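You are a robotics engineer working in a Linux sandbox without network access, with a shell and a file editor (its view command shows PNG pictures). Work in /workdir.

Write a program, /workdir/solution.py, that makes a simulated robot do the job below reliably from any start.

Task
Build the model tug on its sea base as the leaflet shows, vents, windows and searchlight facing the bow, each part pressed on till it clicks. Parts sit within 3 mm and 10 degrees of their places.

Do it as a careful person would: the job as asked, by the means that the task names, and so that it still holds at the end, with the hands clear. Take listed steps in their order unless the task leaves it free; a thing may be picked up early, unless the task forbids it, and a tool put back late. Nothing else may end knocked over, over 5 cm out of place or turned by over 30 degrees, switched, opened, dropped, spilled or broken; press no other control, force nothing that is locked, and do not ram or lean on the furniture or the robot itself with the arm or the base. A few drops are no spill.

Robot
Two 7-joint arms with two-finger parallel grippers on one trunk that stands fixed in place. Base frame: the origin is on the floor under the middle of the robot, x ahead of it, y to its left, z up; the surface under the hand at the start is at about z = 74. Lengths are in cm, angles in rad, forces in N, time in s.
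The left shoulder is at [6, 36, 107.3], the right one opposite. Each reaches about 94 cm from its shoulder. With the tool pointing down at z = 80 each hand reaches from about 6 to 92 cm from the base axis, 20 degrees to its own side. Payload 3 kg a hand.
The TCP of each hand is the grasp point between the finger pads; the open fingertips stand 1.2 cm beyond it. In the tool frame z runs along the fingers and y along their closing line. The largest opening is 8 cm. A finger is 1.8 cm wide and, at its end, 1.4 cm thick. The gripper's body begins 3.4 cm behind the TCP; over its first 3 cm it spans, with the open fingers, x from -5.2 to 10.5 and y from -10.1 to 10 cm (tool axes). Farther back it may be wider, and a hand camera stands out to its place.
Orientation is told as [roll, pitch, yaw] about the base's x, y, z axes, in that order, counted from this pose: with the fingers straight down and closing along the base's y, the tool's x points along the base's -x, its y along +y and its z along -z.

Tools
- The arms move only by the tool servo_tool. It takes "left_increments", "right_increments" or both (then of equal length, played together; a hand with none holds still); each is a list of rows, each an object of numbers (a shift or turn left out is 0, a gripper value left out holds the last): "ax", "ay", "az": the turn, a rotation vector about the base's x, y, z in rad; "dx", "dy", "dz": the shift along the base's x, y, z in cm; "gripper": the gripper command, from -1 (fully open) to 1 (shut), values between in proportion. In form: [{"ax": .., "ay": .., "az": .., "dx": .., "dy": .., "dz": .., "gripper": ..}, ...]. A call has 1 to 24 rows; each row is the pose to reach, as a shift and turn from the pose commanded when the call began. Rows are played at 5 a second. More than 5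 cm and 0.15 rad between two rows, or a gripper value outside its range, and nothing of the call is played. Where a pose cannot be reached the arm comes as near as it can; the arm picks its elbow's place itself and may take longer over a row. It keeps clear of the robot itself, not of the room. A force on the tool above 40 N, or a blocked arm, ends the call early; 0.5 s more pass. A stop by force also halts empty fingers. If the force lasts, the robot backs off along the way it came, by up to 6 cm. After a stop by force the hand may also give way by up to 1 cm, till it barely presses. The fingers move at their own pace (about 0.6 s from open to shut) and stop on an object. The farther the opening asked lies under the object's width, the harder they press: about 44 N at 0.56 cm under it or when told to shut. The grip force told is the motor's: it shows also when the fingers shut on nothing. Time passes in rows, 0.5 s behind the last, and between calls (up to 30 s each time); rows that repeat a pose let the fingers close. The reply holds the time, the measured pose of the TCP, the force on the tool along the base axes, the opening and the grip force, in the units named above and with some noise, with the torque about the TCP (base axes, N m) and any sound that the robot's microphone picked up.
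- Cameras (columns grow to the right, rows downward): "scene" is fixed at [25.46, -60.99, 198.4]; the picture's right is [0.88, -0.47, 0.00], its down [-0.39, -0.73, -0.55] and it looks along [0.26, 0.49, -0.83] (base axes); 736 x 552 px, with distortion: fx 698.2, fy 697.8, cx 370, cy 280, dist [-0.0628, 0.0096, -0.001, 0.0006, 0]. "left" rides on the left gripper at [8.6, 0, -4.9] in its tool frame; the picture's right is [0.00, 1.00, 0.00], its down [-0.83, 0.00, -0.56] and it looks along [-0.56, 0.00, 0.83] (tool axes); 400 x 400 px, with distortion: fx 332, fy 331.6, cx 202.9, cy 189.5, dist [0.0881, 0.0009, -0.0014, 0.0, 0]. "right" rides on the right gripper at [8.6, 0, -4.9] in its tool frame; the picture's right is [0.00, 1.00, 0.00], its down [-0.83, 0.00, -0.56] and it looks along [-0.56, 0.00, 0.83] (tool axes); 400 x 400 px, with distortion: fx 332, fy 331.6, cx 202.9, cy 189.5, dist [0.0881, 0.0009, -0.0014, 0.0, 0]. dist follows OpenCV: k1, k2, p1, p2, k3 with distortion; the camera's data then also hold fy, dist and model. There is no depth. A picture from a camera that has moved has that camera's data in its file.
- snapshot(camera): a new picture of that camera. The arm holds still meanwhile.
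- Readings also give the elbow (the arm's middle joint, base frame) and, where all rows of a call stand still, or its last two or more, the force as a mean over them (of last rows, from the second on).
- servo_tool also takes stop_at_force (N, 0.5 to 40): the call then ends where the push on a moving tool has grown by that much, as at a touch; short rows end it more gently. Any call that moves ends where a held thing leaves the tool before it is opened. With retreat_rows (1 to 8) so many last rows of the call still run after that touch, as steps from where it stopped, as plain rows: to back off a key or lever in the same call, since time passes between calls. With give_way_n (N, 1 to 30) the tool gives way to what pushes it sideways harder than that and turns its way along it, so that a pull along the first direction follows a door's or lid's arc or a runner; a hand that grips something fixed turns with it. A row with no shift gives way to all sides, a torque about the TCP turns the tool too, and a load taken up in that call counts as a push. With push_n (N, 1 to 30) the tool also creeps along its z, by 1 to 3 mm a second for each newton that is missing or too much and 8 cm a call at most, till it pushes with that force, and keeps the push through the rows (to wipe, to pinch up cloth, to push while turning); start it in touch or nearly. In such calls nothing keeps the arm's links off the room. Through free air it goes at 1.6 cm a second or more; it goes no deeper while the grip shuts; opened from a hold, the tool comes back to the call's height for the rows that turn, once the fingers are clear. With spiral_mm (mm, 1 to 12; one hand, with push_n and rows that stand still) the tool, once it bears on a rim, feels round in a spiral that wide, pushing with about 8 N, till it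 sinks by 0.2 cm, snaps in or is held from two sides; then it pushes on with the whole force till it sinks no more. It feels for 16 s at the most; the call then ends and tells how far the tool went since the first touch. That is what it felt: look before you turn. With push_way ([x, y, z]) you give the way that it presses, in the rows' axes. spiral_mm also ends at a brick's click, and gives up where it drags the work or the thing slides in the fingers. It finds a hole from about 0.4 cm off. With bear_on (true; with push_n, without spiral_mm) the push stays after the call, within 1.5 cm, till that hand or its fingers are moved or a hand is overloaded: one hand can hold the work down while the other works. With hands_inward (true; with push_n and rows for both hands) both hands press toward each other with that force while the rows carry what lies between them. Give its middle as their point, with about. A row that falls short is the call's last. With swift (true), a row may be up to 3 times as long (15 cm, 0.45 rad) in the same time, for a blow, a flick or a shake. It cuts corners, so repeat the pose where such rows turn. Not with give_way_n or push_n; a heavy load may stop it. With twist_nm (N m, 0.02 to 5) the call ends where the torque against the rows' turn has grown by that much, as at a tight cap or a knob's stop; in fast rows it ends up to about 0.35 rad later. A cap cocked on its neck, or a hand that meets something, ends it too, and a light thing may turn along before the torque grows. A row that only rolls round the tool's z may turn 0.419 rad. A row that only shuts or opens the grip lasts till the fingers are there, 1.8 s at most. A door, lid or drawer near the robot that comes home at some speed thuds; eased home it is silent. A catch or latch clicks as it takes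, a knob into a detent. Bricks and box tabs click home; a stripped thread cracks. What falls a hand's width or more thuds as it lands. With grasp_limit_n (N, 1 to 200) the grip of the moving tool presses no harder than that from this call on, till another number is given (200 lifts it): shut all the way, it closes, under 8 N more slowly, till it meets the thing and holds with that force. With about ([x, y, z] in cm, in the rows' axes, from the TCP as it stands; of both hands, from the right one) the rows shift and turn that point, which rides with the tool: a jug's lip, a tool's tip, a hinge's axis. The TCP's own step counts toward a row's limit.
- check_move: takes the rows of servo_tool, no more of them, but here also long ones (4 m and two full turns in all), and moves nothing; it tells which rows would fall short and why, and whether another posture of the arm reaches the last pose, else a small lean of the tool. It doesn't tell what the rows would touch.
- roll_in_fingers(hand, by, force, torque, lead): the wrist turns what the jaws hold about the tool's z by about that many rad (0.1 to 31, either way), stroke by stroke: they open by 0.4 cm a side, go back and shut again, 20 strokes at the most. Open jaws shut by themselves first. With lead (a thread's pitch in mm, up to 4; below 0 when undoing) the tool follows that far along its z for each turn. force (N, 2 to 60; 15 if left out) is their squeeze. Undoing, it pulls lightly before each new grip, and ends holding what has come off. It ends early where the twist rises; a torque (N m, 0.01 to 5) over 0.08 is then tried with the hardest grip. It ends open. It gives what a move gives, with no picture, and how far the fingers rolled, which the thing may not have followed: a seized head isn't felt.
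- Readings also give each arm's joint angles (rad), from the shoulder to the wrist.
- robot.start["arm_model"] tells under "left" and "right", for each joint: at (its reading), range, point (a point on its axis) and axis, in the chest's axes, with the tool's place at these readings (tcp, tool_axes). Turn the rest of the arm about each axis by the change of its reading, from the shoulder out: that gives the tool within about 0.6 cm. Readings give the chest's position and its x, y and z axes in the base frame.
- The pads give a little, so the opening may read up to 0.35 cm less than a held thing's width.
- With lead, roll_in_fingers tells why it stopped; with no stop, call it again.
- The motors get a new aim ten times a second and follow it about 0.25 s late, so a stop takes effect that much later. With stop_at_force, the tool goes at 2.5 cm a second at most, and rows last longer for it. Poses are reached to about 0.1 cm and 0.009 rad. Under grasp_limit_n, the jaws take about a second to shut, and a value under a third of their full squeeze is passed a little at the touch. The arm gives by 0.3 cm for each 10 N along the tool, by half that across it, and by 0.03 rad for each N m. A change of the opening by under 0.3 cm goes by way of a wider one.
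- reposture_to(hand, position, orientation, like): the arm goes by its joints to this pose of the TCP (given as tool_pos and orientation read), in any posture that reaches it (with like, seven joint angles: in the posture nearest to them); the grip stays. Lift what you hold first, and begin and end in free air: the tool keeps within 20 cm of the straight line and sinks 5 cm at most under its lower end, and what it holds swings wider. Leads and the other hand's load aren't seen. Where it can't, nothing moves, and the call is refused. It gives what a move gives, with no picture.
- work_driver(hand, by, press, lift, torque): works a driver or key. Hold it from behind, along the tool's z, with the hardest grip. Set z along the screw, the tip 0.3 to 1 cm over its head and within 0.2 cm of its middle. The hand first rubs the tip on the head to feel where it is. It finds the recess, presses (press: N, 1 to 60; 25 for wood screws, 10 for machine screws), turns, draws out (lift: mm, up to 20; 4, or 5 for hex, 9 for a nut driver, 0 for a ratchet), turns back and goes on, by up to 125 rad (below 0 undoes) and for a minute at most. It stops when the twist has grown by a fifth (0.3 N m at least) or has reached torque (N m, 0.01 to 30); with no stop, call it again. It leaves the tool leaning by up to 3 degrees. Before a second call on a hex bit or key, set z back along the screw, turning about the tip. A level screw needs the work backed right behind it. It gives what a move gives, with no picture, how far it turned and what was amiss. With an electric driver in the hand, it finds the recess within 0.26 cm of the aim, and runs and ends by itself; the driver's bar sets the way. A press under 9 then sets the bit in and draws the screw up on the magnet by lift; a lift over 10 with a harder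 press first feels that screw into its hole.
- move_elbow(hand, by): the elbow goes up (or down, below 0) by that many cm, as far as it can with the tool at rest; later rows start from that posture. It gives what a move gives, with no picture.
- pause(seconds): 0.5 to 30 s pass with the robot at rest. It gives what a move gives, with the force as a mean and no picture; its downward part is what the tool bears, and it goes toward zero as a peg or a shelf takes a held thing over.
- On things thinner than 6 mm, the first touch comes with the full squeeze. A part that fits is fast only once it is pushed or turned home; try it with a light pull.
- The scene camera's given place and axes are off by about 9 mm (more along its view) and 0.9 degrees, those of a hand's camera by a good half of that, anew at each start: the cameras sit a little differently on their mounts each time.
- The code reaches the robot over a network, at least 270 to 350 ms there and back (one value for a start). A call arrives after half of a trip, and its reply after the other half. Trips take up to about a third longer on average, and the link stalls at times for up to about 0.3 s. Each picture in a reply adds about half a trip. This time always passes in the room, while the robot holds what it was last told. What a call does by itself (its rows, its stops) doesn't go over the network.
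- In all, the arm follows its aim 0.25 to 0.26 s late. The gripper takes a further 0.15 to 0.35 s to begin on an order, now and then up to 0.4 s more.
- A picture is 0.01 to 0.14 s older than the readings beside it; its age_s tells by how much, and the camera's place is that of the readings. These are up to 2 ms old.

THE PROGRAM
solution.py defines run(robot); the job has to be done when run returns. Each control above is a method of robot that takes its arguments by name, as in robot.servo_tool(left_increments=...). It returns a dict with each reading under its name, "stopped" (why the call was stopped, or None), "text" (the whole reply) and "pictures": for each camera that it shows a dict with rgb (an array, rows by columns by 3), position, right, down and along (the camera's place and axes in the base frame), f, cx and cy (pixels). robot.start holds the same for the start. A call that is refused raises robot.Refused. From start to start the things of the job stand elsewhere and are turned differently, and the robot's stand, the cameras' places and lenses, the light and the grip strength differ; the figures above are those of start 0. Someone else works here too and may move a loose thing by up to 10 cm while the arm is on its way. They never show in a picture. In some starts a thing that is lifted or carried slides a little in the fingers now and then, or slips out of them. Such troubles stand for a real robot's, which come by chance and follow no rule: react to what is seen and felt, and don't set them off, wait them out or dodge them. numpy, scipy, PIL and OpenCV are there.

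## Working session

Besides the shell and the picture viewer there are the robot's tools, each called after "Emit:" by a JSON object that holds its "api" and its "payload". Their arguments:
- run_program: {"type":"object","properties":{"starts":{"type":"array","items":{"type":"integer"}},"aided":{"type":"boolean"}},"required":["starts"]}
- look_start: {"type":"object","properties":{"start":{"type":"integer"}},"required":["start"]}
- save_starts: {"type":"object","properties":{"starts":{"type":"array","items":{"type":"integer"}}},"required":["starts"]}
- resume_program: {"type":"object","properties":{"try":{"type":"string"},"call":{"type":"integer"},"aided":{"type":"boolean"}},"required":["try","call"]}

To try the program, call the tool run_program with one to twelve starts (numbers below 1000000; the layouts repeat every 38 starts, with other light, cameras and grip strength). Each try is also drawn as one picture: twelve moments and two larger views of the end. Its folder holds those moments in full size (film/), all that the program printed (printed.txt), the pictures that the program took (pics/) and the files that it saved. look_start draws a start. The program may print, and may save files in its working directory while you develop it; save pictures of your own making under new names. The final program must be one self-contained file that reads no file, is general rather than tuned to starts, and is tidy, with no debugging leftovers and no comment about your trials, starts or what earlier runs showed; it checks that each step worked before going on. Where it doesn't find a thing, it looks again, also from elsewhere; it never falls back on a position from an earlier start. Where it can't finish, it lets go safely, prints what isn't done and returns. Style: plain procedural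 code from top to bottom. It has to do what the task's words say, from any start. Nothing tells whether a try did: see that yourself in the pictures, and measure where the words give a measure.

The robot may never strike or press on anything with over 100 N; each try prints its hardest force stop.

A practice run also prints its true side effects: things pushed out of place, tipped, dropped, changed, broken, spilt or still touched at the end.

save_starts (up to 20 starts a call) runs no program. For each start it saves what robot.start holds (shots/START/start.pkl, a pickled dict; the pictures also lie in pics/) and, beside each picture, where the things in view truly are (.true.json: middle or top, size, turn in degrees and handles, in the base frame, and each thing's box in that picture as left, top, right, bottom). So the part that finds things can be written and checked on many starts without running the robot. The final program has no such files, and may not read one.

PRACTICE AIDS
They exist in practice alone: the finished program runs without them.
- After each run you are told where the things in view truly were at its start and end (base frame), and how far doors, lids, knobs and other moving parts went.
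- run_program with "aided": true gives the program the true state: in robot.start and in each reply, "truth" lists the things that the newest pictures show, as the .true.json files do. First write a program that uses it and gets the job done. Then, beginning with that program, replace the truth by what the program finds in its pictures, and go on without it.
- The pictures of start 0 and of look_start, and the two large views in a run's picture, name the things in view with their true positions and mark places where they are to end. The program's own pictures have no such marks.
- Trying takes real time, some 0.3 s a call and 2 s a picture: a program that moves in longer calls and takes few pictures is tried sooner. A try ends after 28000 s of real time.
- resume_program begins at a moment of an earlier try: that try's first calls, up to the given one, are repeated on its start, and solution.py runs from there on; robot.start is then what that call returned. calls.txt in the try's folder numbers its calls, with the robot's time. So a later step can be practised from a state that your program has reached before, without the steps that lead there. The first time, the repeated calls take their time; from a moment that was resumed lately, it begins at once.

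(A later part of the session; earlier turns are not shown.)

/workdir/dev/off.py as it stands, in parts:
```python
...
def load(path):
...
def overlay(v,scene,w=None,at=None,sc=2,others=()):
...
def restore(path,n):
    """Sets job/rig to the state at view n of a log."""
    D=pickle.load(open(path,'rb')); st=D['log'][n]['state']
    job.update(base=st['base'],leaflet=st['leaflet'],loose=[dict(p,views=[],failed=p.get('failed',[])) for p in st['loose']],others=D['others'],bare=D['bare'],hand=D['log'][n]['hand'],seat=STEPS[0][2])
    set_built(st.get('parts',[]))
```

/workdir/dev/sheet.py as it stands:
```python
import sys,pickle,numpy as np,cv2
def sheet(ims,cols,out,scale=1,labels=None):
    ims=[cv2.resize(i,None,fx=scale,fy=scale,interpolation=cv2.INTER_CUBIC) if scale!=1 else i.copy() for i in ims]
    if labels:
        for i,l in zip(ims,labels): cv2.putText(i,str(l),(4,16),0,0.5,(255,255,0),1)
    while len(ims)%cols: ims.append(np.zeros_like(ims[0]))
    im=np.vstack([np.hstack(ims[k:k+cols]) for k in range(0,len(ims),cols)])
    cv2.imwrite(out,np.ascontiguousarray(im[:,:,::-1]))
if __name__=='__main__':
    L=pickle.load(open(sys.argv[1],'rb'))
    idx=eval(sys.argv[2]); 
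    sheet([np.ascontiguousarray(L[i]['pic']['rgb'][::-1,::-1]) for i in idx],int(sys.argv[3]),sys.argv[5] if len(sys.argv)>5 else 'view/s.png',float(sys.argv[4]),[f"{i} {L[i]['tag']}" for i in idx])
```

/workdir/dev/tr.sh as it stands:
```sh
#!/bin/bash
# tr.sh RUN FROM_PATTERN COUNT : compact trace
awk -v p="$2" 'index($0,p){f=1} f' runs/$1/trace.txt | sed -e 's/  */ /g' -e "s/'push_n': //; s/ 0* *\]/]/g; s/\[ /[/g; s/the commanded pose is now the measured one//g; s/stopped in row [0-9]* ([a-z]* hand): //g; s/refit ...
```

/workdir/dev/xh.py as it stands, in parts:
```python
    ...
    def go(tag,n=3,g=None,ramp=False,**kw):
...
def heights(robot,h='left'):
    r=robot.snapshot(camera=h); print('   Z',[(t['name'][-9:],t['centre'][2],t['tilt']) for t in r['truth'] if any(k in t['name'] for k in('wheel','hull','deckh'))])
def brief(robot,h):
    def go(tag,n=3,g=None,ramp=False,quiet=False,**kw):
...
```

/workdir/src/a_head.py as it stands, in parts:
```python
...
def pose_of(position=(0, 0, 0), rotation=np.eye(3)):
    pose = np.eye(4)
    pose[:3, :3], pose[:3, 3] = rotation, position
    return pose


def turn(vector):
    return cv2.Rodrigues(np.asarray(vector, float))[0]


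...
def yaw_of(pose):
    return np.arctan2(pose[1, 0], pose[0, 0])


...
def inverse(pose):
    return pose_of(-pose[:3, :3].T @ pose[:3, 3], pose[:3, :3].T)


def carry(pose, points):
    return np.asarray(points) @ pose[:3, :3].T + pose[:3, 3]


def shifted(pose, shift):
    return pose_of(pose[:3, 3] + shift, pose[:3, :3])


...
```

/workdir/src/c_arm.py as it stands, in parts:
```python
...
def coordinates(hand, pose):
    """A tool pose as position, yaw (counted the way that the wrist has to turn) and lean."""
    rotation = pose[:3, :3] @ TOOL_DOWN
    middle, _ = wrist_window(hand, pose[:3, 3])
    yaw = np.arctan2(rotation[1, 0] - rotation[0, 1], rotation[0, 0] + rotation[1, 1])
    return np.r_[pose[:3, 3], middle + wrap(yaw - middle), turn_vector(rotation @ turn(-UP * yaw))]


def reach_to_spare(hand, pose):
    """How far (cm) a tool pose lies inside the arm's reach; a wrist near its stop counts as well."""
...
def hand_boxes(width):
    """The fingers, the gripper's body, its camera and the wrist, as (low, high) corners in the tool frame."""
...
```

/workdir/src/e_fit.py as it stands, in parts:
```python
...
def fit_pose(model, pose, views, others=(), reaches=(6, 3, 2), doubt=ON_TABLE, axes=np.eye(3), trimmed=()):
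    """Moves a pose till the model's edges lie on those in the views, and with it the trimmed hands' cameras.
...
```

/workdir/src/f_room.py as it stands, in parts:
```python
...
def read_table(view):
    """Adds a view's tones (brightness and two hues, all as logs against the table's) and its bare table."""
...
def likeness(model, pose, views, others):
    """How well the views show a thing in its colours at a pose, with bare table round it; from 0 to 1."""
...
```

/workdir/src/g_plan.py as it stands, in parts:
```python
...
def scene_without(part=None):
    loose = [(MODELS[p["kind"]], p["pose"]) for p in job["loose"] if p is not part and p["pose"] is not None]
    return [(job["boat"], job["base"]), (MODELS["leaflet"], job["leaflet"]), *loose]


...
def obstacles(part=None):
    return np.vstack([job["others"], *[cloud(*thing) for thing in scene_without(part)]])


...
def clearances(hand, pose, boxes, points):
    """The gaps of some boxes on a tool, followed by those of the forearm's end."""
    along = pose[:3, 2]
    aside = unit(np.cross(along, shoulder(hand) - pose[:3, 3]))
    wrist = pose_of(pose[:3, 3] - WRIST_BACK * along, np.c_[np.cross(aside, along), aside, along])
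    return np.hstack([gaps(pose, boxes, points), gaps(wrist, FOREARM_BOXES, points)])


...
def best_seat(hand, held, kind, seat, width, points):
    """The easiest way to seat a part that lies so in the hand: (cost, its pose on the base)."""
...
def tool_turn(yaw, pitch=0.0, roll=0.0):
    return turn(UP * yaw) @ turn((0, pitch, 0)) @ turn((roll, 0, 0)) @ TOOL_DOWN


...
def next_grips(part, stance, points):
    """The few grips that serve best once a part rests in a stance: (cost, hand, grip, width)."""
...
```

```bash
cd /workdir && cat > dev/t23.py <<'EOF'
exec(open('/workdir/dev/off.py').read())
ims=[]
for run,ns in (('020_start0',(51,52)),('020_start1',None)):
    path=f'runs/{run}/log.pkl'; log,T=load(path)
    if ns is None:
        ns=[i for i,v in enumerate(log) if any(p['kind']=='roof' and p['held'] is not None for p in v['state']['loose'])][:2]
    for n in ns:
        restore(path,n); v=read_table(log[n]); part=[p for p in job['loose'] if p['kind']=='roof'][0]
        pose=v['tool']@part['held']
        res=[]
        for slide in (-0.3,0,0.3,0.5,0.7):
            p,s=fit_pose(MODELS['roof'],shifted(pose,-slide*UP),[v],scene_without(part),(12,6,3,2),SLIDING,turn(UP*yaw_of(v['tool'])))
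            res.append((round(s,2),(p-pose)[2,3].round(2)))
        print(run,n,v['tag'],res)
        ims.append(overlay(v,[(MODELS['roof'],pose)],w=110,at=carry(pose,MODELS['roof']['middle']),sc=2,others=scene_without(part)))
cv2.imwrite('view/a.png',np.hstack(ims)[...,::-1])
EOF
OPENBLAS_NUM_THREADS=1 python3 dev/t23.py
```

```text
020_start0 51 pick_up [(0.57, np.float64(0.03)), (0.59, np.float64(0.03)), (0.56, np.float64(0.0)), (0.33, np.float64(-0.43)), (0.23, np.float64(-0.75))]
020_start0 52 line_up [(0.39, np.float64(0.03)), (0.37, np.float64(0.02)), (0.34, np.float64(-0.02)), (0.3, np.float64(-0.68)), (0.38, np.float64(-0.81))]
020_start1 73 pick_up [(0.73, np.float64(0.07)), (0.73, np.float64(0.07)), (0.73, np.float64(0.07)), (0.34, np.float64(-0.4)), (0.34, np.float64(-0.73))]
020_start1 74 put_down [(0.59, np.float64(0.0)), (0.56, np.float64(-0.07)), (0.56, np.float64(-0.07)), (0.34, np.float64(-0.14)), (0.42, np.float64(-0.81))]
```

View /workdir/view/a.png

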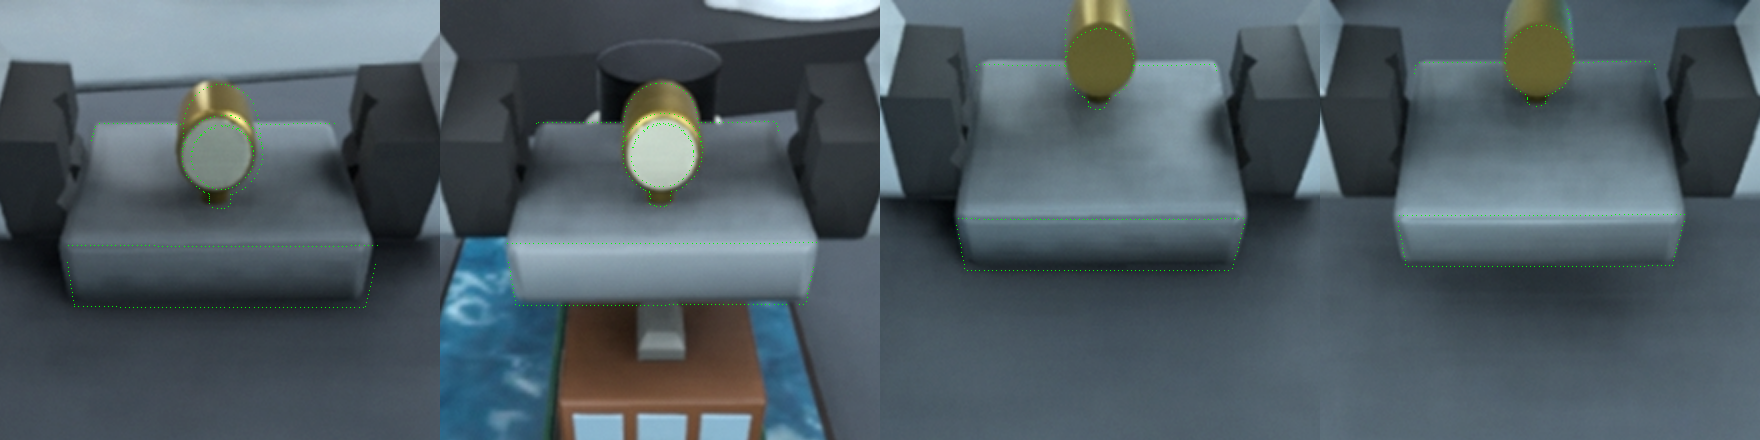

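```bash
cd /workdir && cat dev/xh.py > solution.py && cat >> solution.py <<'EOF'
def run(robot):
    h='left'; go=brief(robot,h)
    go('rest',3,dz=0.05); heights(robot)
    for k in range(8):
        r,hd=go('twist',5,ramp=True,az=0.03)
        if 'pop' in hd: break
    heights(robot)
    go('back',8,ramp=True,az=-0.03*(k+1)); heights(robot)
    go('up',8,ramp=True,dz=1.5); heights(robot)
EOF
```

```text
(no output)
```

Emit:
{"api": "resume_program", "payload": {"try": "020_start0", "call": 229, "aided": true}}

```text
start 0: the program ran to its end; ended at 634 s after 15 calls; force stops 0; side effects: wj tug roof is still touched; picture: runs/027_start0/film.png
truly, at the start (base frame, cm): model sea base middle [59.3, 6.7, 75.6], turned -13.0 degrees; model hull middle [82.4, 12.9, 76.0], turned -93.0 degrees; deckhouse middle [70.9, 30.2, 75.5], turned -115.0 degrees; wheelhouse middle [52.8, 26.0, 75.5], turned 103.0 degrees; wheelhouse roof middle [58.8, 38.4, 75.1], turned -99.0 degrees; cowl vent middle [83.3, -20.6, 75.9], turned 55.0 degrees; cowl vent middle [42.4, -17.0, 75.9], turned -164.0 degrees; model smokestack middle [88.4, -25.1, 76.9], turned -112.0 degrees; lifeboat middle [75.5, -17.0, 74.6], turned -104.0 degrees; model winch middle [66.3, -15.8, 75.0], turned 32.0 degrees; model mast middle [71.3, -10.1, 78.8], turned -147.0 degrees; model buoy middle [90.8, 40.2, 75.9], turned -47.0 degrees; pointer knob middle [61.2, -35.0, 75.0], turned -55.0 degrees; small green-based valve middle [69.1, -34.1, 77.5], turned -110.0 degrees; pointer knob middle [61.2, -41.6, 75.0], turned -115.0 degrees; small green-based valve middle [69.1, -40.5, 77.5], turned -60.0 degrees
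truly, at the end (base frame, cm): model sea base middle [59.3, 6.6, 75.6], turned -11.0 degrees; model hull middle [59.5, 7.8, 78.4], turned -11.0 degrees; deckhouse middle [59.5, 7.8, 81.0], turned -11.0 degrees; wheelhouse middle [64.5, 6.8, 84.7], turned -14.0 degrees; wheelhouse roof middle [64.5, 6.8, 87.0], turned -15.0 degrees; cowl vent middle [57.6, 9.2, 83.6], turned -8.0 degrees; cowl vent middle [57.1, 7.2, 83.6], turned -11.0 degrees; model smokestack middle [60.5, 7.6, 84.6], turned -101.0 degrees; lifeboat middle [54.5, 8.8, 82.3], turned 169.0 degrees; model winch middle [66.3, -15.8, 75.0], turned 32.0 degrees; model mast middle [71.3, -10.1, 78.8], turned -147.0 degrees; model leaflet middle [98.8, 8.3, 91.3], turned -90.0 degrees; pilot lens middle [61.2, -47.8, 75.1], turned 90.0 degrees; pointer knob middle [61.2, -41.6, 75.0], turned -115.0 degrees; pointer knob middle [61.2, -35.0, 75.0], turned -55.0 degrees; small green-based valve middle [69.1, -46.9, 77.5], turned -85.0 degrees
rest z85.8 F[-0.9 1.0 0.7] T[0.0 0.0 -0.02] 
   Z [('odel hull', 78.4, 0), ('deckhouse', 81.0, 0), ('heelhouse', 83.3, 0), ('ouse roof', 85.5, 0)]
twist z85.81 F[2.3 0.4 0.3] T[0.01 -0.07 -0.02] 
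twist z85.83 F[2.1 2.0 -1.7] T[0.08 -0.08 -0.03] 
twist z85.82 F[1.2 2.1 2.5] T[0.09 -0.02 -0.17] 
twist z85.79 F[-2.3 2.2 2.0] T[0.1 0.06 -0.27] 
twist z85.81 F[-0.4 0.8 -2.7] T[-0.01 -0.02 -0.49] 
twist z85.81 F[1.6 2.7 1.8] T[0.09 -0.02 -0.95] 
twist z85.81 F[2.0 2.1 -0.4] T[0.13 -0.08 -1.18] 
twist z85.82 F[0.5 0.7 -0.5] T[0.05 -0.03 -1.3] 
   Z [('odel hull', 78.4, 0), ('deckhouse', 81.0, 0), ('heelhouse', 83.3, 0), ('ouse roof', 85.5, 0)]
back z85.83 F[0.1 -0.1 -0.1] T[0.02 -0.02 -0.03] 
   Z [('odel hull', 78.4, 0), ('deckhouse', 81.0, 0), ('heelhouse', 83.3, 0), ('ouse roof', 85.5, 0)]
up z87.25 F[0.2 0.4 -0.1] T[0.0 0.0 -0.04] 
   Z [('odel hull', 78.4, 0), ('deckhouse', 81.0, 0), ('heelhouse', 84.7, 0), ('ouse roof', 87.0, 0)]
```

```bash
cd /workdir && cat dev/xh.py > solution.py && cat >> solution.py <<'EOF'
def run(robot):
    h='left'; go=brief(robot,h)
    a=np.radians(-13); ax,ay=-np.sin(a),np.cos(a)
    for k in range(8):
        r,hd=go('tilt',5,ramp=True,ax=0.03*ax,ay=0.03*ay,about=[0,0,-1.47])
        if 'pop' in hd: break
    heights(robot)
    go('back',8,ramp=True,ax=-0.03*(k+1)*ax,ay=-0.03*(k+1)*ay,about=[0,0,-1.47],dz=0.2); heights(robot)
    go('up',8,ramp=True,dz=1.5); heights(robot)
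EOF
```

```text
(no output)
```

Emit:
{"api": "resume_program", "payload": {"try": "020_start0", "call": 229, "aided": true}}

```text
start 0: the program ran to its end; ended at 624 s after 9 calls; force stops 0; side effects: wj tug roof is still touched; picture: runs/028_start0/film.png
truly, at the start (base frame, cm): model sea base middle [59.3, 6.7, 75.6], turned -13.0 degrees; model hull middle [82.4, 12.9, 76.0], turned -93.0 degrees; deckhouse middle [70.9, 30.2, 75.5], turned -115.0 degrees; wheelhouse middle [52.8, 26.0, 75.5], turned 103.0 degrees; wheelhouse roof middle [58.8, 38.4, 75.1], turned -99.0 degrees; cowl vent middle [83.3, -20.6, 75.9], turned 55.0 degrees; cowl vent middle [42.4, -17.0, 75.9], turned -164.0 degrees; model smokestack middle [88.4, -25.1, 76.9], turned -112.0 degrees; lifeboat middle [75.5, -17.0, 74.6], turned -104.0 degrees; model winch middle [66.3, -15.8, 75.0], turned 32.0 degrees; model mast middle [71.3, -10.1, 78.8], turned -147.0 degrees; model buoy middle [90.8, 40.2, 75.9], turned -47.0 degrees; pointer knob middle [61.2, -35.0, 75.0], turned -55.0 degrees; small green-based valve middle [69.1, -34.1, 77.5], turned -110.0 degrees; pointer knob middle [61.2, -41.6, 75.0], turned -115.0 degrees; small green-based valve middle [69.1, -40.5, 77.5], turned -60.0 degrees
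truly, at the end (base frame, cm): model sea base middle [59.3, 6.7, 75.6], turned -13.0 degrees; model hull middle [59.6, 7.9, 78.3], turned -13.0 degrees; deckhouse middle [59.6, 7.9, 81.0], turned -13.0 degrees; wheelhouse middle [64.5, 6.7, 84.9], turned -13.0 degrees; wheelhouse roof middle [64.5, 6.7, 87.2], turned -14.0 degrees; cowl vent middle [57.6, 9.4, 83.6], turned -10.0 degrees; cowl vent middle [57.2, 7.4, 83.6], turned -12.0 degrees; model smokestack middle [60.5, 7.7, 84.5], turned -103.0 degrees; lifeboat middle [54.6, 9.1, 82.3], turned 167.0 degrees; model winch middle [66.3, -15.8, 75.0], turned 32.0 degrees; model mast middle [71.3, -10.1, 78.8], turned -147.0 degrees; model leaflet middle [98.8, 8.3, 91.3], turned -90.0 degrees; pilot lens middle [61.2, -47.8, 75.1], turned 90.0 degrees; pointer knob middle [61.2, -41.6, 75.0], turned -115.0 degrees; pointer knob middle [61.2, -35.0, 75.0], turned -55.0 degrees; small green-based valve middle [69.1, -46.9, 77.5], turned -85.0 degrees
tilt z85.77 F[3.1 0.1 0.9] T[-0.04 -0.08 0.02] 
tilt z85.8 F[4.4 -0.3 2.0] T[-0.04 -0.17 0.0] 
tilt z85.85 F[5.0 -0.6 -0.3] T[-0.05 -0.22 0.0] 
tilt z85.8 F[5.0 -1.1 0.6] T[0.0 -0.23 -0.01]  pop
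   Z [('odel hull', 78.3, 0), ('deckhouse', 81.0, 0), ('heelhouse', 83.3, 6), ('ouse roof', 85.5, 6)]
back z85.88 F[-0.3 0.1 -0.3] T[-0.01 0.05 -0.04] 
   Z [('odel hull', 78.4, 0), ('deckhouse', 81.0, 0), ('heelhouse', 83.4, 0), ('ouse roof', 85.6, 0)]
up z87.43 F[0.1 0.1 0.3] T[0.0 -0.02 -0.04] 
   Z [('odel hull', 78.3, 0), ('deckhouse', 81.0, 0), ('heelhouse', 84.9, 0), ('ouse roof', 87.2, 0)]
```

```bash
cd /workdir && dev/tr.sh 020_start0 "== buoy" 34 170; echo; dev/tr.sh 020_start1 "== buoy" 50 150
```

```text
389 1022 fit_part =========== buoy
389 1022 grasp [90.79 40.17 74.] y-111.4 t0.0 left cost 12.9 w2.30 [90.79 40.17 75.69] y-156 l[13. -29.]
394 1039 recheck True #59 share 0.99 cert 0.46 [90.76 40.16 74.] y-111.4 t0.0 | err [-0.04 -0.04 -0.01] y25.6 tilt 0
398 1047 held #60 share 0.83 w2.19 [-0.95 -0.02 1.38] | err [0.05 -0.05 0.01] y25.2 tilt 0
405 1070 socket_yaw #61 -25.1
407 1080 put_down buoy
407 1080 best_release cost 0.3 lean 32 fall 0.0 lands 0
407 1080 plan_rest [60.4 23.6 74.] y90.0 t0.0
410 1092 held #62 share 0.72 w2.19 [-0.95 -0.03 1.38] | err [-0.01 -0.02 -0.07] y0.8 tilt 0
413 1100 push_down 2 z75.64 [60.43 23.55] F[-0.7, 0.2, 3.1] open 1
415 1104 grasp [60.4 23.6 74.] y90.0 t0.0 left cost 2.8 w2.30 [60.4 23.6 75.65] y-105 l[-21. 6.]
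419 1116 recheck True #63 share 0.97 cert 0.37 [60.47 23.52 74.] y90.0 t0.0 | err [-0.03 -0.08 -0.01] y-0.0 tilt 0
423 1125 held #64 share 0.68 w2.16 [0.68 -0.02 1.56] | err [0.01 -0.03 0.03] y1.1 tilt 0
424 1128 press_on to [67.29 0.53 78.1] y62 l[19. -10.]
429 1142 held #65 share 0.2 w2.16 [0.68 -0.02 1.56] | err [0.05 0.01 0.] y1.4 tilt 0
429 1142 boat True #[65] share 0.67 [59.34 6.83 74.] y-13.8 t0.0 | err [0.02 0.09 0.05] y-0.8 tilt 0
431 1148 > servo l {3} [67.31, 0.52, 78.11] F [0.2, 1.4, 1.7] w 2.16 ['heard: snap']
431 1148 push_down 3 z78.11 [67.31 0.52] F[0.2, 1.4, 1.7] open 0
431 1148 press_on True
433 1152 fit_part True
441 1180 push_down 3 z81.62 [67.36 1.] F[-1.7, -0.1, 3.8] open 1
442 1182 touch buoy 0.16 open 1
446 1193 > servo r {'stop_at_force': 2} [64.18, 6.75, 86.74] F [-0.3, 0.0, 1.0] w 0.0 the force on the tool changed by as much as was asked; the commanded pose now lies o
446 1193 move short right [64.13 6.88 86.46] y-14 l[3. 11.] at [64.18 6.75 86.74] y-14 l[3. 11.] q [0.81 0.89 -0.31 1.26 0.42 1.19 0.65]
447 1196 push_down 3 z86.71 [64.16 6.78] F[0.2, -0.5, 2.8] open 1
448 1198 touch wheelhouse 0.7 open 1
452 1207 > servo r {'stop_at_force': 2} [54.0, 9.52, 83.55] F [0.3, 0.7, 0.0] w 2.2 the force on the tool changed by as much as was asked; the commanded pose now lies on 
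452 1207 move short right [54. 9.38 83.25] y-14 l[-0. 0.] at [54. 9.52 83.55] y-14 l[0. 0.] q [1.07 0.68 -0.35 1.76 0.32 0.75 0.8]
454 1213 push_down 6 z82.86 [54.03 9.52] F[-0.8, 1.0, 5.8] open 1
455 1215 touch deckhouse 0.06 open 1
461 1229 push_down 10 z80.65 [48.09 10.85] F[1.9, 1.2, 8.6] open 1
462 1231 touch hull 0.05 open 1
468 1249 push_down 4.5 z81.59 [67.2 0.7] F[0.2, -1.4, 5.6] open 1
469 1251 touch buoy 0.13 open 1

468 1153 fit_part =========== buoy
468 1153 grasp [64.15 26.65 74.] y-75.4 t0.0 left cost 4.4 w2.30 [64.15 26.65 75.4] y15 l[-0. 0.]
473 1172 recheck True #84 share 1.0 cert 0.41 [64.13 26.7 74.] y-75.4 t0.0 | err [0.13 -0. -0.01] y22.6 tilt 0
477 1180 held #85 share 0.95 w2.16 [-0.04 -0.03 1.29] | err [0.1 -0.01 -0.04] y22.2 tilt 0
483 1197 socket_yaw #86 -21.8
485 1206 put_down buoy
485 1206 best_release cost 0.1 lean 0 fall 0.1 lands 0
485 1206 plan_rest [60.4 11.6 74.] y60.0 t0.0
489 1222 held #87 share 0.75 w2.16 [-0.04 -0.04 1.32] | err [-0.12 -0.04 -0.13] y-0.2 tilt 1
492 1230 push_down 2 z75.26 [60.41 11.59] F[-1.1, -0.2, 2.3] open 1
494 1234 grasp [60.4 11.6 74.] y60.0 t0.0 left cost 4.5 w2.30 [60.4 11.6 75.4] y-30 l[0. 0.]
498 1246 recheck True #88 share 1.0 cert 0.42 [60.61 11.52 74.] y60.0 t0.0 | err [0.11 -0.08 -0.02] y0.0 tilt 0
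502 1254 held #89 share 0.89 w2.2 [-0.13 -0.05 1.26] | err [0.05 -0.14 -0.] y0.0 tilt 1
503 1257 put_down buoy
503 1257 best_release cost 0.1 lean 0 fall 0.1 lands 0
503 1257 plan_rest [60.4 11.6 74.] y90.0 t0.0
506 1265 held #90 share 0.96 w2.2 [-0.11 -0.05 1.27] | err [0.19 -0.09 0.01] y-0.1 tilt 0
509 1274 push_down 2 z75.27 [60.24 11.62] F[-0.5, 0.1, 2.3] open 1
511 1277 grasp [60.4 11.6 74.] y90.0 t0.0 left cost 4.5 w2.30 [60.4 11.6 75.4] y-180 l[0. 0.]
515 1291 recheck True #91 share 0.98 cert 0.23 [60.28 11.59 74.] y90.0 t0.0 | err [-0.02 -0.01 -0.01] y0.0 tilt 0
519 1299 held #92 share 0.88 w2.17 [-0.23 -0.03 1.54] | err [-0.08 -0.06 -0.02] y-1.2 tilt 0
520 1302 put_down buoy
520 1302 best_release cost 0.0 lean 0 fall 0.0 lands 0
520 1302 plan_rest [60.4 11.6 74.] y90.0 t0.0
523 1309 held #93 share 0.79 w2.17 [-0.24 -0.04 1.52] | err [-0.08 -0.05 -0.04] y-1.2 tilt 0
526 1318 push_down 2 z75.51 [60.62 11.68] F[-0.8, -0.4, 2.8] open 1
528 1321 grasp [60.4 11.6 74.] y90.0 t0.0 left cost 4.5 w2.30 [60.4 11.6 75.4] y-180 l[0. 0.]
531 1330 recheck True #94 share 0.98 cert 0.24 [60.49 11.68 74.] y90.0 t0.0 | err [-0.01 -0.02 -0.01] y-1.0 tilt 0
535 1338 held #95 share 0.83 w2.16 [-0.3 -0.04 1.47] | err [-0.06 -0.06 -0.06] y-0.9 tilt 0
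536 1341 put_down buoy
536 1341 best_release cost 0.0 lean 0 fall 0.0 lands 0
536 1341 plan_rest [60.4 11.6 74.] y90.0 t0.0
539 1349 held #96 share 0.78 w2.16 [-0.3 -0.04 1.45] | err [-0.09 -0.02 -0.09] y-0.9 tilt 0
542 1358 push_down 2 z75.44 [60.63 11.7] F[-0.5, 1.0, 2.8] open 1
544 1362 grasp [60.4 11.6 74.] y90.0 t0.0 left cost 4.5 w2.30 [60.4 11.6 75.4] y-180 l[0. 0.]
547 1370 recheck True #97 share 1.0 cert 0.25 [60.43 11.66 74.] y90.0 t0.0 | err [0.03 -0.04 -0.01] y-1.0 tilt 0
551 1378 held #98 share 0.78 w2.19 [-0.26 -0.03 1.35] | err [-0.03 0.04 -0.03] y-0.9 tilt 0
552 1381 put_down buoy
552 1381 best_release cost 0.0 lean 0 fall 0.0 lands 0
552 1381 plan_rest [60.4 11.6 74.] y90.0 t0.0
555 1388 held #99 share 0.74 w2.19 [-0.27 -0.04 1.34] | err [-0.08 -0.04 -0.06] y-0.9 tilt 1
558 1397 push_down 2 z75.34 [60.53 11.52] F[-0.7, 1.2, 3.0] open 1
560 1401 grasp [60.4 11.6 74.] y90.0 t0.0 left cost 4.5 w2.30 [60.4 11.6 75.4] y-165 l[0. 0.]
563 1408 recheck True #100 share 0.99 cert 0.25 [60.35 11.49 74.] y90.0 t0.0 | err [0.05 -0.01 -0.01] y-1.0 tilt 0
567 1416 held #101 share 0.88 w2.2 [-0.01 -0.04 1.47] | err [-0.09 -0.07 -0.01] y-0.7 tilt 0
568 1419 put_down buoy
568 1419 best_release cost 0.0 lean 0 fall 0.0 lands 0
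568 1419 plan_rest [60.4 11.6 74.] y60.0 t0.0
571 1427 held #102 share 0.7 w2.2 [-0.02 -0.05 1.46] | err [0.03 0.01 -0.07] y-1.2 tilt 0
574 1436 push_down 2 z75.47 [60.34 11.55] F[-0.3, 0.6, 2.4] open 1
```

```bash
cd /workdir && cat > dev/t24.py <<'EOF'
exec(open('/workdir/dev/off.py').read())
path='runs/020_start1/log.pkl'; log,T=load(path); restore(path,91)
part=job['loose'][0]; job['seat']=STEPS[-1][2]; print(job['base'][:3,3],np.degrees(yaw_of(job['base'])),part['socket'],carry(job['base'],job['seat']))
pts=obstacles(part); t=time.time()
for c,h,g,w in next_grips(part,np.eye(4),pts):
    sc,place=best_seat(h,inverse(g),'buoy',job['seat'],w,pts); co=coordinates(h,job['base']@place@inverse(g))
    print(round(c,2),h,round(sc,2),co[:3].round(1),np.degrees(co[3:]).round(0))
print(time.time()-t)
GRIPS['buoy']=[(a,0,3.9,0.78,0) for a in ALL_ROUND]
for c,h,g,w in next_grips(part,np.eye(4),pts):
    sc,place=best_seat(h,inverse(g),'buoy',job['seat'],w,pts); co=coordinates(h,job['base']@place@inverse(g))
    print(round(c,2),h,round(sc,2),co[:3].round(1),np.degrees(co[3:]).round(0))
EOF
OPENBLAS_NUM_THREADS=1 python3 dev/t24.py; cat dev/t13.py
```

```text
[ 49.129 -11.633  74.   ] -89.11464351672603 True [ 44.972 -20.899  76.4  ]
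8.03 left 7.26 [ 45.6 -20.9  77.9] [-14.  -0.  22.  -0.]
8.03 left 7.26 [ 45.  -20.3  77.9] [-14. -22.  -0.  -0.]
8.03 left 7.26 [ 45.  -21.5  77.9] [-14.  22.   0.  -0.]
8.03 left 7.26 [ 44.4 -20.9  77.9] [-14.   0. -22.  -0.]
10.0 left 9.62 [ 45.  -21.2  77.9] [ 1. 11.  0. -0.]
10.0 left 9.62 [ 45.  -20.6  77.9] [  1. -11.  -0.   0.]
10.0 left 9.62 [ 44.7 -20.9  77.9] [  1.   0. -11.   0.]
10.0 left 9.62 [ 45.3 -20.9  77.9] [ 1. -0. 11.  0.]
5.71300482749939
3.09 left 0.64 [ 45.5 -22.4  80. ] [-1. 22.  8. -0.]
3.09 left 0.64 [ 44.4 -19.4  80. ] [ -1. -22.  -8.   0.]
3.09 left 0.64 [ 43.5 -21.4  80. ] [ -1.   8. -22.  -0.]
3.09 left 0.64 [ 46.4 -20.4  80. ] [-1. -8. 22. -0.]
4.55 left 0.64 [ 45.9 -22.3  79.9] [-2. 22. 15.  0.]
4.55 left 0.64 [ 44.  -19.5  79.9] [ -2. -22. -15.  -0.]
4.55 left 0.64 [ 43.5 -21.9  79.9] [ -2.  15. -22.  -0.]
4.55 left 0.64 [ 46.4 -19.9  79.9] [ -2. -15.  22.   0.]
exec(open('/workdir/dev/off.py').read())
def T_(h,p): c=coordinates(h,p); return f"{h[0]} y{np.degrees(c[3]):.0f} l{np.degrees(c[4:6]).round(0)}"
for s in sys.argv[1:]:
    path=f'runs/{s}/log.pkl'; log,T=load(path); restore(path,[i for i,v in enumerate(log) if v['tag']=='fit_part' or v['tag']=='grasp'][0])
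    for name,kind,seat in STEPS:
        job['seat']=seat
        part=[p for p in job['loose'] if p['kind']==kind][0]; t=time.time()
        if part['pose'] is None: print(name,'unknown')
        else:
            plan=best_grip(part,part['pose'],grips_for(kind,part['pose']),obstacles(part),True)
            print(f"{name:14s} "+(f"{plan['cost']:.1f} {T_(plan['hand'],part['pose']@plan['grip'])}" if plan else 'None'),f"{time.time()-t:.1f}s")
        place=upright(*seat,0); set_built([*job['built'],(kind,place)]); job['loose']=[p for p in job['loose'] if p is not part]
```

```bash
cd /workdir && cat > dev/t24.py <<'EOF'
exec(open('/workdir/dev/off.py').read())
path='runs/020_start1/log.pkl'; log,T=load(path); restore(path,91)
part=job['loose'][0]; job['seat']=STEPS[-1][2]
pts=obstacles(part); p=carry(job['base'],job['seat'])+1.55*UP
for h in HANDS:
  for yaw in (-14,1,16):
    pose=pose_of(p,tool_turn(np.radians(yaw),np.radians(-22)))
    for shift in (0*UP,-3*pose[:3,2],3*UP,9*UP-4*pose[:3,2]):
        a,b=clearances(h,shifted(pose,shift),hand_boxes(3.5),pts)
        print(h,yaw,a.round(1),b.min().round(1),round(reach_to_spare(h,shifted(pose,shift)),1))
print(job['others'][np.linalg.norm(job['others'][:,:2]-p[:2],axis=1)<18].round(0)[::5])
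EOF
OPENBLAS_NUM_THREADS=1 python3 dev/t24.py
```

```text
left -14 [0.2 1.1 2.  0.2 1.1 1.  0.5 0.5 0.9 2.  2.  1.9 2.  2. ] 2.5 5.1
left -14 [ 2.   2.   2.   1.4  2.   2.   1.2 -0.2  1.3  2.   2.   1.9  2.   2. ] 5.3 5.4
left -14 [2.  2.  2.  1.1 1.4 1.7 1.1 0.3 0.4 2.  2.  1.9 2.  2. ] 5.5 5.1
left -14 [2. 2. 2. 2. 2. 2. 2. 1. 2. 2. 2. 2. 2. 2.] 15.2 5.5
left 1 [ 0.2  1.1  2.   0.2  1.1  1.9  2.   2.   0.3  2.   2.  -0.6  2.   2. ] 2.5 5.1
left 1 [ 2.   2.   2.   2.   2.   2.   2.   1.4  1.5  2.   2.  -0.6  2.   2. ] 5.3 5.1
left 1 [ 2.   2.   2.   1.4  2.   2.   2.   2.   0.5  2.   2.  -0.6  2.   2. ] 5.5 5.1
left 1 [2. 2. 2. 2. 2. 2. 2. 2. 2. 2. 2. 2. 2. 2.] 15.2 5.1
left 16 [ 0.1  1.2  2.   0.2  1.2  2.   2.   2.   0.8  1.8  0.8 -1.8  1.7  1.7] 2.5 5.1
left 16 [ 2.   2.   2.   2.   2.   2.   2.   2.   1.4  1.8  0.8 -1.8  1.9  1.9] 5.3 4.8
left 16 [ 1.9  2.   2.   1.9  2.   2.   2.   2.   0.4  1.8  0.8 -0.7  1.6  1.6] 5.5 5.1
left 16 [2.  2.  2.  2.  2.  2.  2.  2.  2.  1.8 0.8 2.  2.  2. ] 15.2 4.7
right -14 [ 0.2  1.1  2.   0.2  1.1  1.   0.5  0.5  0.9  2.   2.   1.9 -2.8 -3.1] 2.5 12.1
right -14 [ 2.   2.   2.   1.4  2.   2.   1.2 -0.2  1.3  2.   2.   1.9  0.2 -0.3] 5.3 12.0
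right -14 [ 2.   2.   2.   1.1  1.4  1.7  1.1  0.3  0.4  2.   2.   1.9 -0.  -0.5] 5.5 12.1
right -14 [2. 2. 2. 2. 2. 2. 2. 1. 2. 2. 2. 2. 2. 2.] 15.2 11.9
right 1 [ 0.2  1.1  2.   0.2  1.1  1.9  2.   2.   0.3  2.   2.  -0.6 -3.5 -3.9] 2.5 14.7
right 1 [ 2.   2.   2.   2.   2.   2.   2.   1.4  1.5  2.   2.  -0.6 -0.8 -1. ] 5.3 14.7
right 1 [ 2.   2.   2.   1.4  2.   2.   2.   2.   0.5  2.   2.  -0.6 -1.1 -1.2] 5.5 14.7
right 1 [2. 2. 2. 2. 2. 2. 2. 2. 2. 2. 2. 2. 2. 2.] 15.2 14.6
right 16 [ 0.1  1.2  2.   0.2  1.2  2.   2.   2.   0.8  1.8  0.8 -1.8 -4.4 -4.4] 2.5 17.4
right 16 [ 2.   2.   2.   2.   2.   2.   2.   2.   1.4  1.8  0.8 -1.8 -1.9 -1.7] 5.3 17.3
right 16 [ 1.9  2.   2.   1.9  2.   2.   2.   2.   0.4  1.8  0.8 -0.7 -2.1 -1.8] 5.5 17.4
right 16 [2.  2.  2.  2.  2.  2.  2.  2.  2.  1.8 0.8 2.  2.  2. ] 15.2 17.3
[[ 34. -35.  76.]
 [ 35. -29.  76.]
 [ 34. -34.  78.]
 [ 35. -28.  78.]
 [ 35. -32.  79.]
 [ 35. -27.  79.]
 [ 35. -30.  80.]
 [ 34. -34.  81.]
 [ 35. -28.  81.]
 [ 35. -31.  82.]
 [ 35. -26.  82.]
 [ 35. -29.  84.]
 [ 35. -32.  85.]
 [ 35. -27.  85.]
 [ 35. -30.  86.]
 [ 34. -34.  87.]
 [ 35. -28.  87.]
 [ 35. -31.  88.]
 [ 35. -26.  88.]
 [ 35. -29.  90.]
 [ 35. -32.  91.]
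 [ 35. -27.  91.]
 [ 35. -30.  92.]
 [ 34. -34.  93.]
 [ 35. -28.  93.]
 [ 35. -31.  94.]
 [ 35. -26.  94.]]
```

```bash
cd /workdir && cat > dev/t25.py <<'EOF'
exec(open('/workdir/dev/off.py').read())
ims=[]
for path in sorted(glob.glob('runs/019*/log.pkl')+glob.glob('runs/020*/log.pkl')):
    D=pickle.load(open(path,'rb')); o=D.get('others')
    if o is None: continue
    im=np.full((75*4,120*4,3),255,np.uint8)
    if D.get('bare') is not None:
        for x,y in GRID[D['bare']][::3]: im[int((106-x)*4),int((60-y)*4)]=(200,255,200)
    for x,y,z in o[np.argsort(o[:,2])]: cv2.circle(im,(int((60-y)*4),int((106-x)*4)),2,(0,int(255-(z-74)*12),int((z-74)*12)),-1)
    for x in (40,60,80,100): cv2.line(im,(0,(106-x)*4),(479,(106-x)*4),(200,200,200))
    cv2.putText(im,path[5:-8],(200,20),0,0.5,(0,0,0)); im[:,-1]=0; ims.append(im)
ims+=[ims[0]*0]*(-len(ims)%3)
cv2.imwrite('view/a.png',np.vstack([np.hstack(ims[i:i+3]) for i in range(0,len(ims),3)]))
EOF
OPENBLAS_NUM_THREADS=1 python3 dev/t25.py
```

```text
(no output)
```

View /workdir/view/a.png

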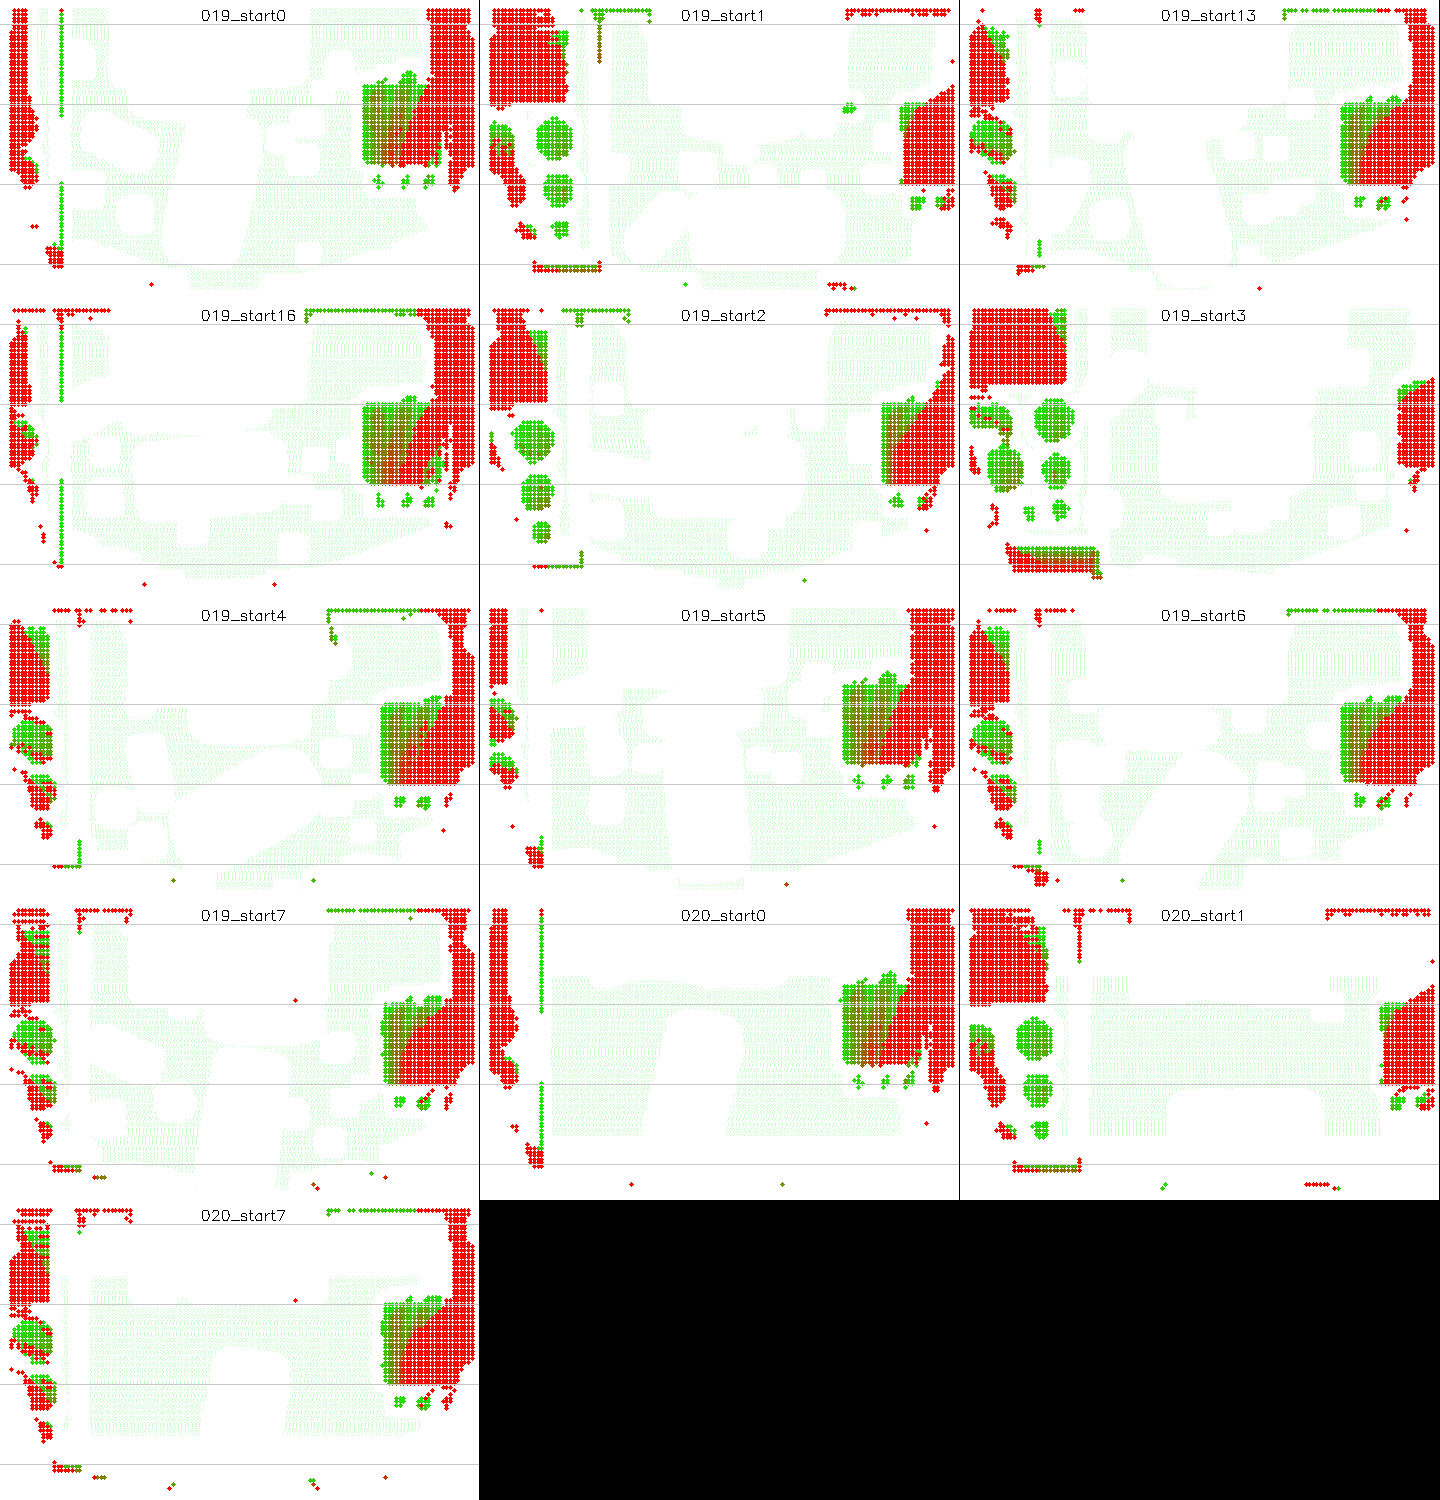

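View /workdir/start0/pics/000_scene.png

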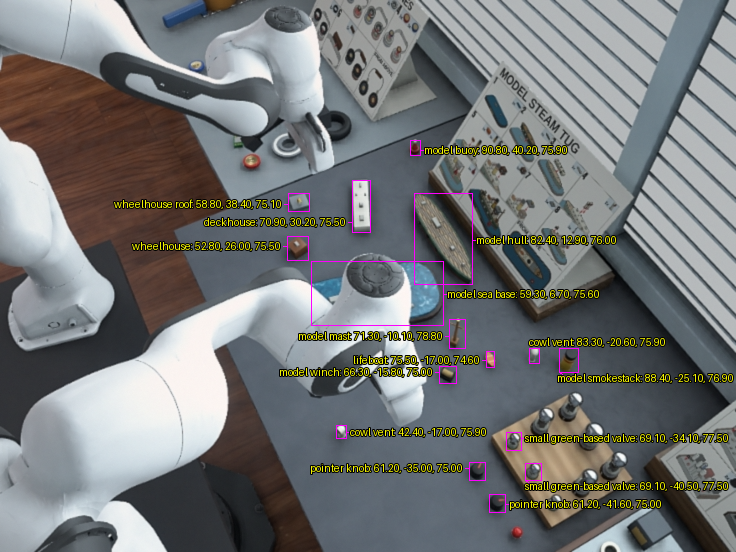

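```bash
cd /workdir && cat > dev/t26.py <<'EOF'
exec(open('/workdir/dev/off.py').read())
ims=[]
for run in sys.argv[1:]:
    path=f'runs/{run}/log.pkl'; log,T=load(path)
    for n,v in enumerate(log):
        if v['tag']!='line_up': continue
        restore(path,n); held=[p for p in job['loose'] if p['held'] is not None]
        if not held: continue
        part=held[0]; kind=part['kind']; pose=v['tool']@part['held']
        if pose[2,3]>92 or np.linalg.norm(pose[:3,3]-v['tool'][:3,3])>10: continue
        read_table(v); res=[]; sc=scene_without(part)
        for slide in (-0.8,-0.4,0,0.4,0.8):
            p,s=fit_pose(MODELS[kind],shifted(pose,-slide*UP),[v],sc,(12,6,3,2),(*SLIDING[:5],1e-4 if kind in ROUND else SLIDING[5]),turn(UP*yaw_of(v['tool'])))
            res.append(f"{(p-pose)[2,3]:5.2f}:{s:.2f}*{likeness(MODELS[kind],p,[v],sc):.2f}")
        print(run[-6:],n,f'{kind:10s}',' '.join(res))
        ims.append(cv2.resize(overlay(v,[(MODELS[kind],pose)],w=100,at=carry(pose,MODELS[kind]['middle']*(1,1,0.7)),sc=2,others=sc),(300,300),interpolation=cv2.INTER_AREA))
ims+=[ims[0]*0]*(-len(ims)%6)
cv2.imwrite('view/a.png',np.vstack([np.hstack(ims[i:i+6]) for i in range(0,len(ims),6)])[...,::-1])
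EOF
OPENBLAS_NUM_THREADS=1 python3 dev/t26.py 020_start0 020_start1
```

```text
start0 27 hull        0.81:0.26*0.25  0.33:0.26*0.25  0.08:0.54*0.24 -0.18:0.53*0.21 -0.70:0.40*0.19
start0 32 deckhouse   0.62:0.25*0.19  0.03:0.62*0.23 -0.01:0.61*0.23 -0.03:0.58*0.19 -0.68:0.35*0.24
start0 36 vent        0.77:0.29*0.33 -0.01:0.55*0.77 -0.14:0.62*0.77 -0.21:0.63*0.77 -0.49:0.34*0.71
start0 39 vent        0.73:0.24*0.53  0.09:0.52*0.53 -0.20:0.45*0.54 -0.32:0.30*0.52 -0.76:0.29*0.33
start0 42 lifeboat    0.70:0.45*0.13  0.57:0.33*0.13  0.01:0.96*0.25  0.01:0.95*0.25 -0.79:0.41*0.07
start0 46 smokestack  0.97:0.22*0.19 -0.05:0.84*0.23 -0.06:0.84*0.24 -0.06:0.86*0.24 -0.95:0.32*0.18
start0 49 wheelhouse  0.96:0.20*0.11  0.07:0.40*0.29 -0.00:0.65*0.32 -0.38:0.34*0.17 -0.61:0.29*0.20
start0 52 roof        0.94:0.16*0.32  0.46:0.13*0.27  0.02:0.37*0.46 -0.15:0.36*0.48 -0.81:0.36*0.55
start0 55 mast        0.04:0.86*0.59  0.02:0.86*0.58  0.01:0.85*0.58 -0.01:0.85*0.57 -0.07:0.85*0.57
start0 58 winch       0.78:0.32*0.19  0.01:0.56*0.30  0.01:0.56*0.30 -0.53:0.40*0.06 -0.53:0.40*0.06
start0 65 buoy        0.65:0.12*0.30  0.00:0.89*0.33  0.00:0.89*0.33  0.00:0.89*0.33 -0.67:0.18*0.19
start1 27 hull        0.88:0.46*0.38  0.49:0.38*0.28  0.15:0.33*0.21 -0.50:0.26*0.21 -0.98:0.20*0.18
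start1 32 deckhouse   0.83:0.24*0.33  0.07:0.61*0.38  0.06:0.67*0.38 -0.06:0.64*0.37 -0.73:0.38*0.37
start1 36 vent        0.70:0.09*0.58  0.20:0.37*0.64 -0.04:0.50*0.60 -0.06:0.54*0.61 -0.93:0.30*0.43
start1 43 vent        0.57:0.19*0.43  0.22:0.71*0.43 -0.09:0.50*0.40 -0.10:0.50*0.40 -0.21:0.43*0.36
start1 63 lifeboat    0.70:0.34*0.33  0.69:0.34*0.33 -0.00:0.97*0.32 -0.01:0.97*0.32 -0.79:0.37*0.05
start1 67 smokestack  1.00:0.28*0.31  0.25:0.28*0.48 -0.02:0.95*0.61 -0.02:0.96*0.61 -1.00:0.39*0.28
start1 70 wheelhouse  0.95:0.27*0.22  0.35:0.38*0.39  0.02:0.87*0.36 -0.39:0.36*0.19 -0.70:0.18*0.14
start1 77 roof        0.85:0.35*0.45  0.02:0.68*0.55  0.02:0.67*0.55  0.02:0.68*0.55 -0.86:0.29*0.48
start1 80 mast        0.04:0.73*0.32  0.01:0.73*0.31 -0.04:0.72*0.31 -0.05:0.73*0.33 -0.06:0.73*0.33
start1 83 winch       1.12:0.37*0.25  0.01:0.58*0.46  0.01:0.57*0.45  0.00:0.57*0.45 -1.09:0.39*0.18
```

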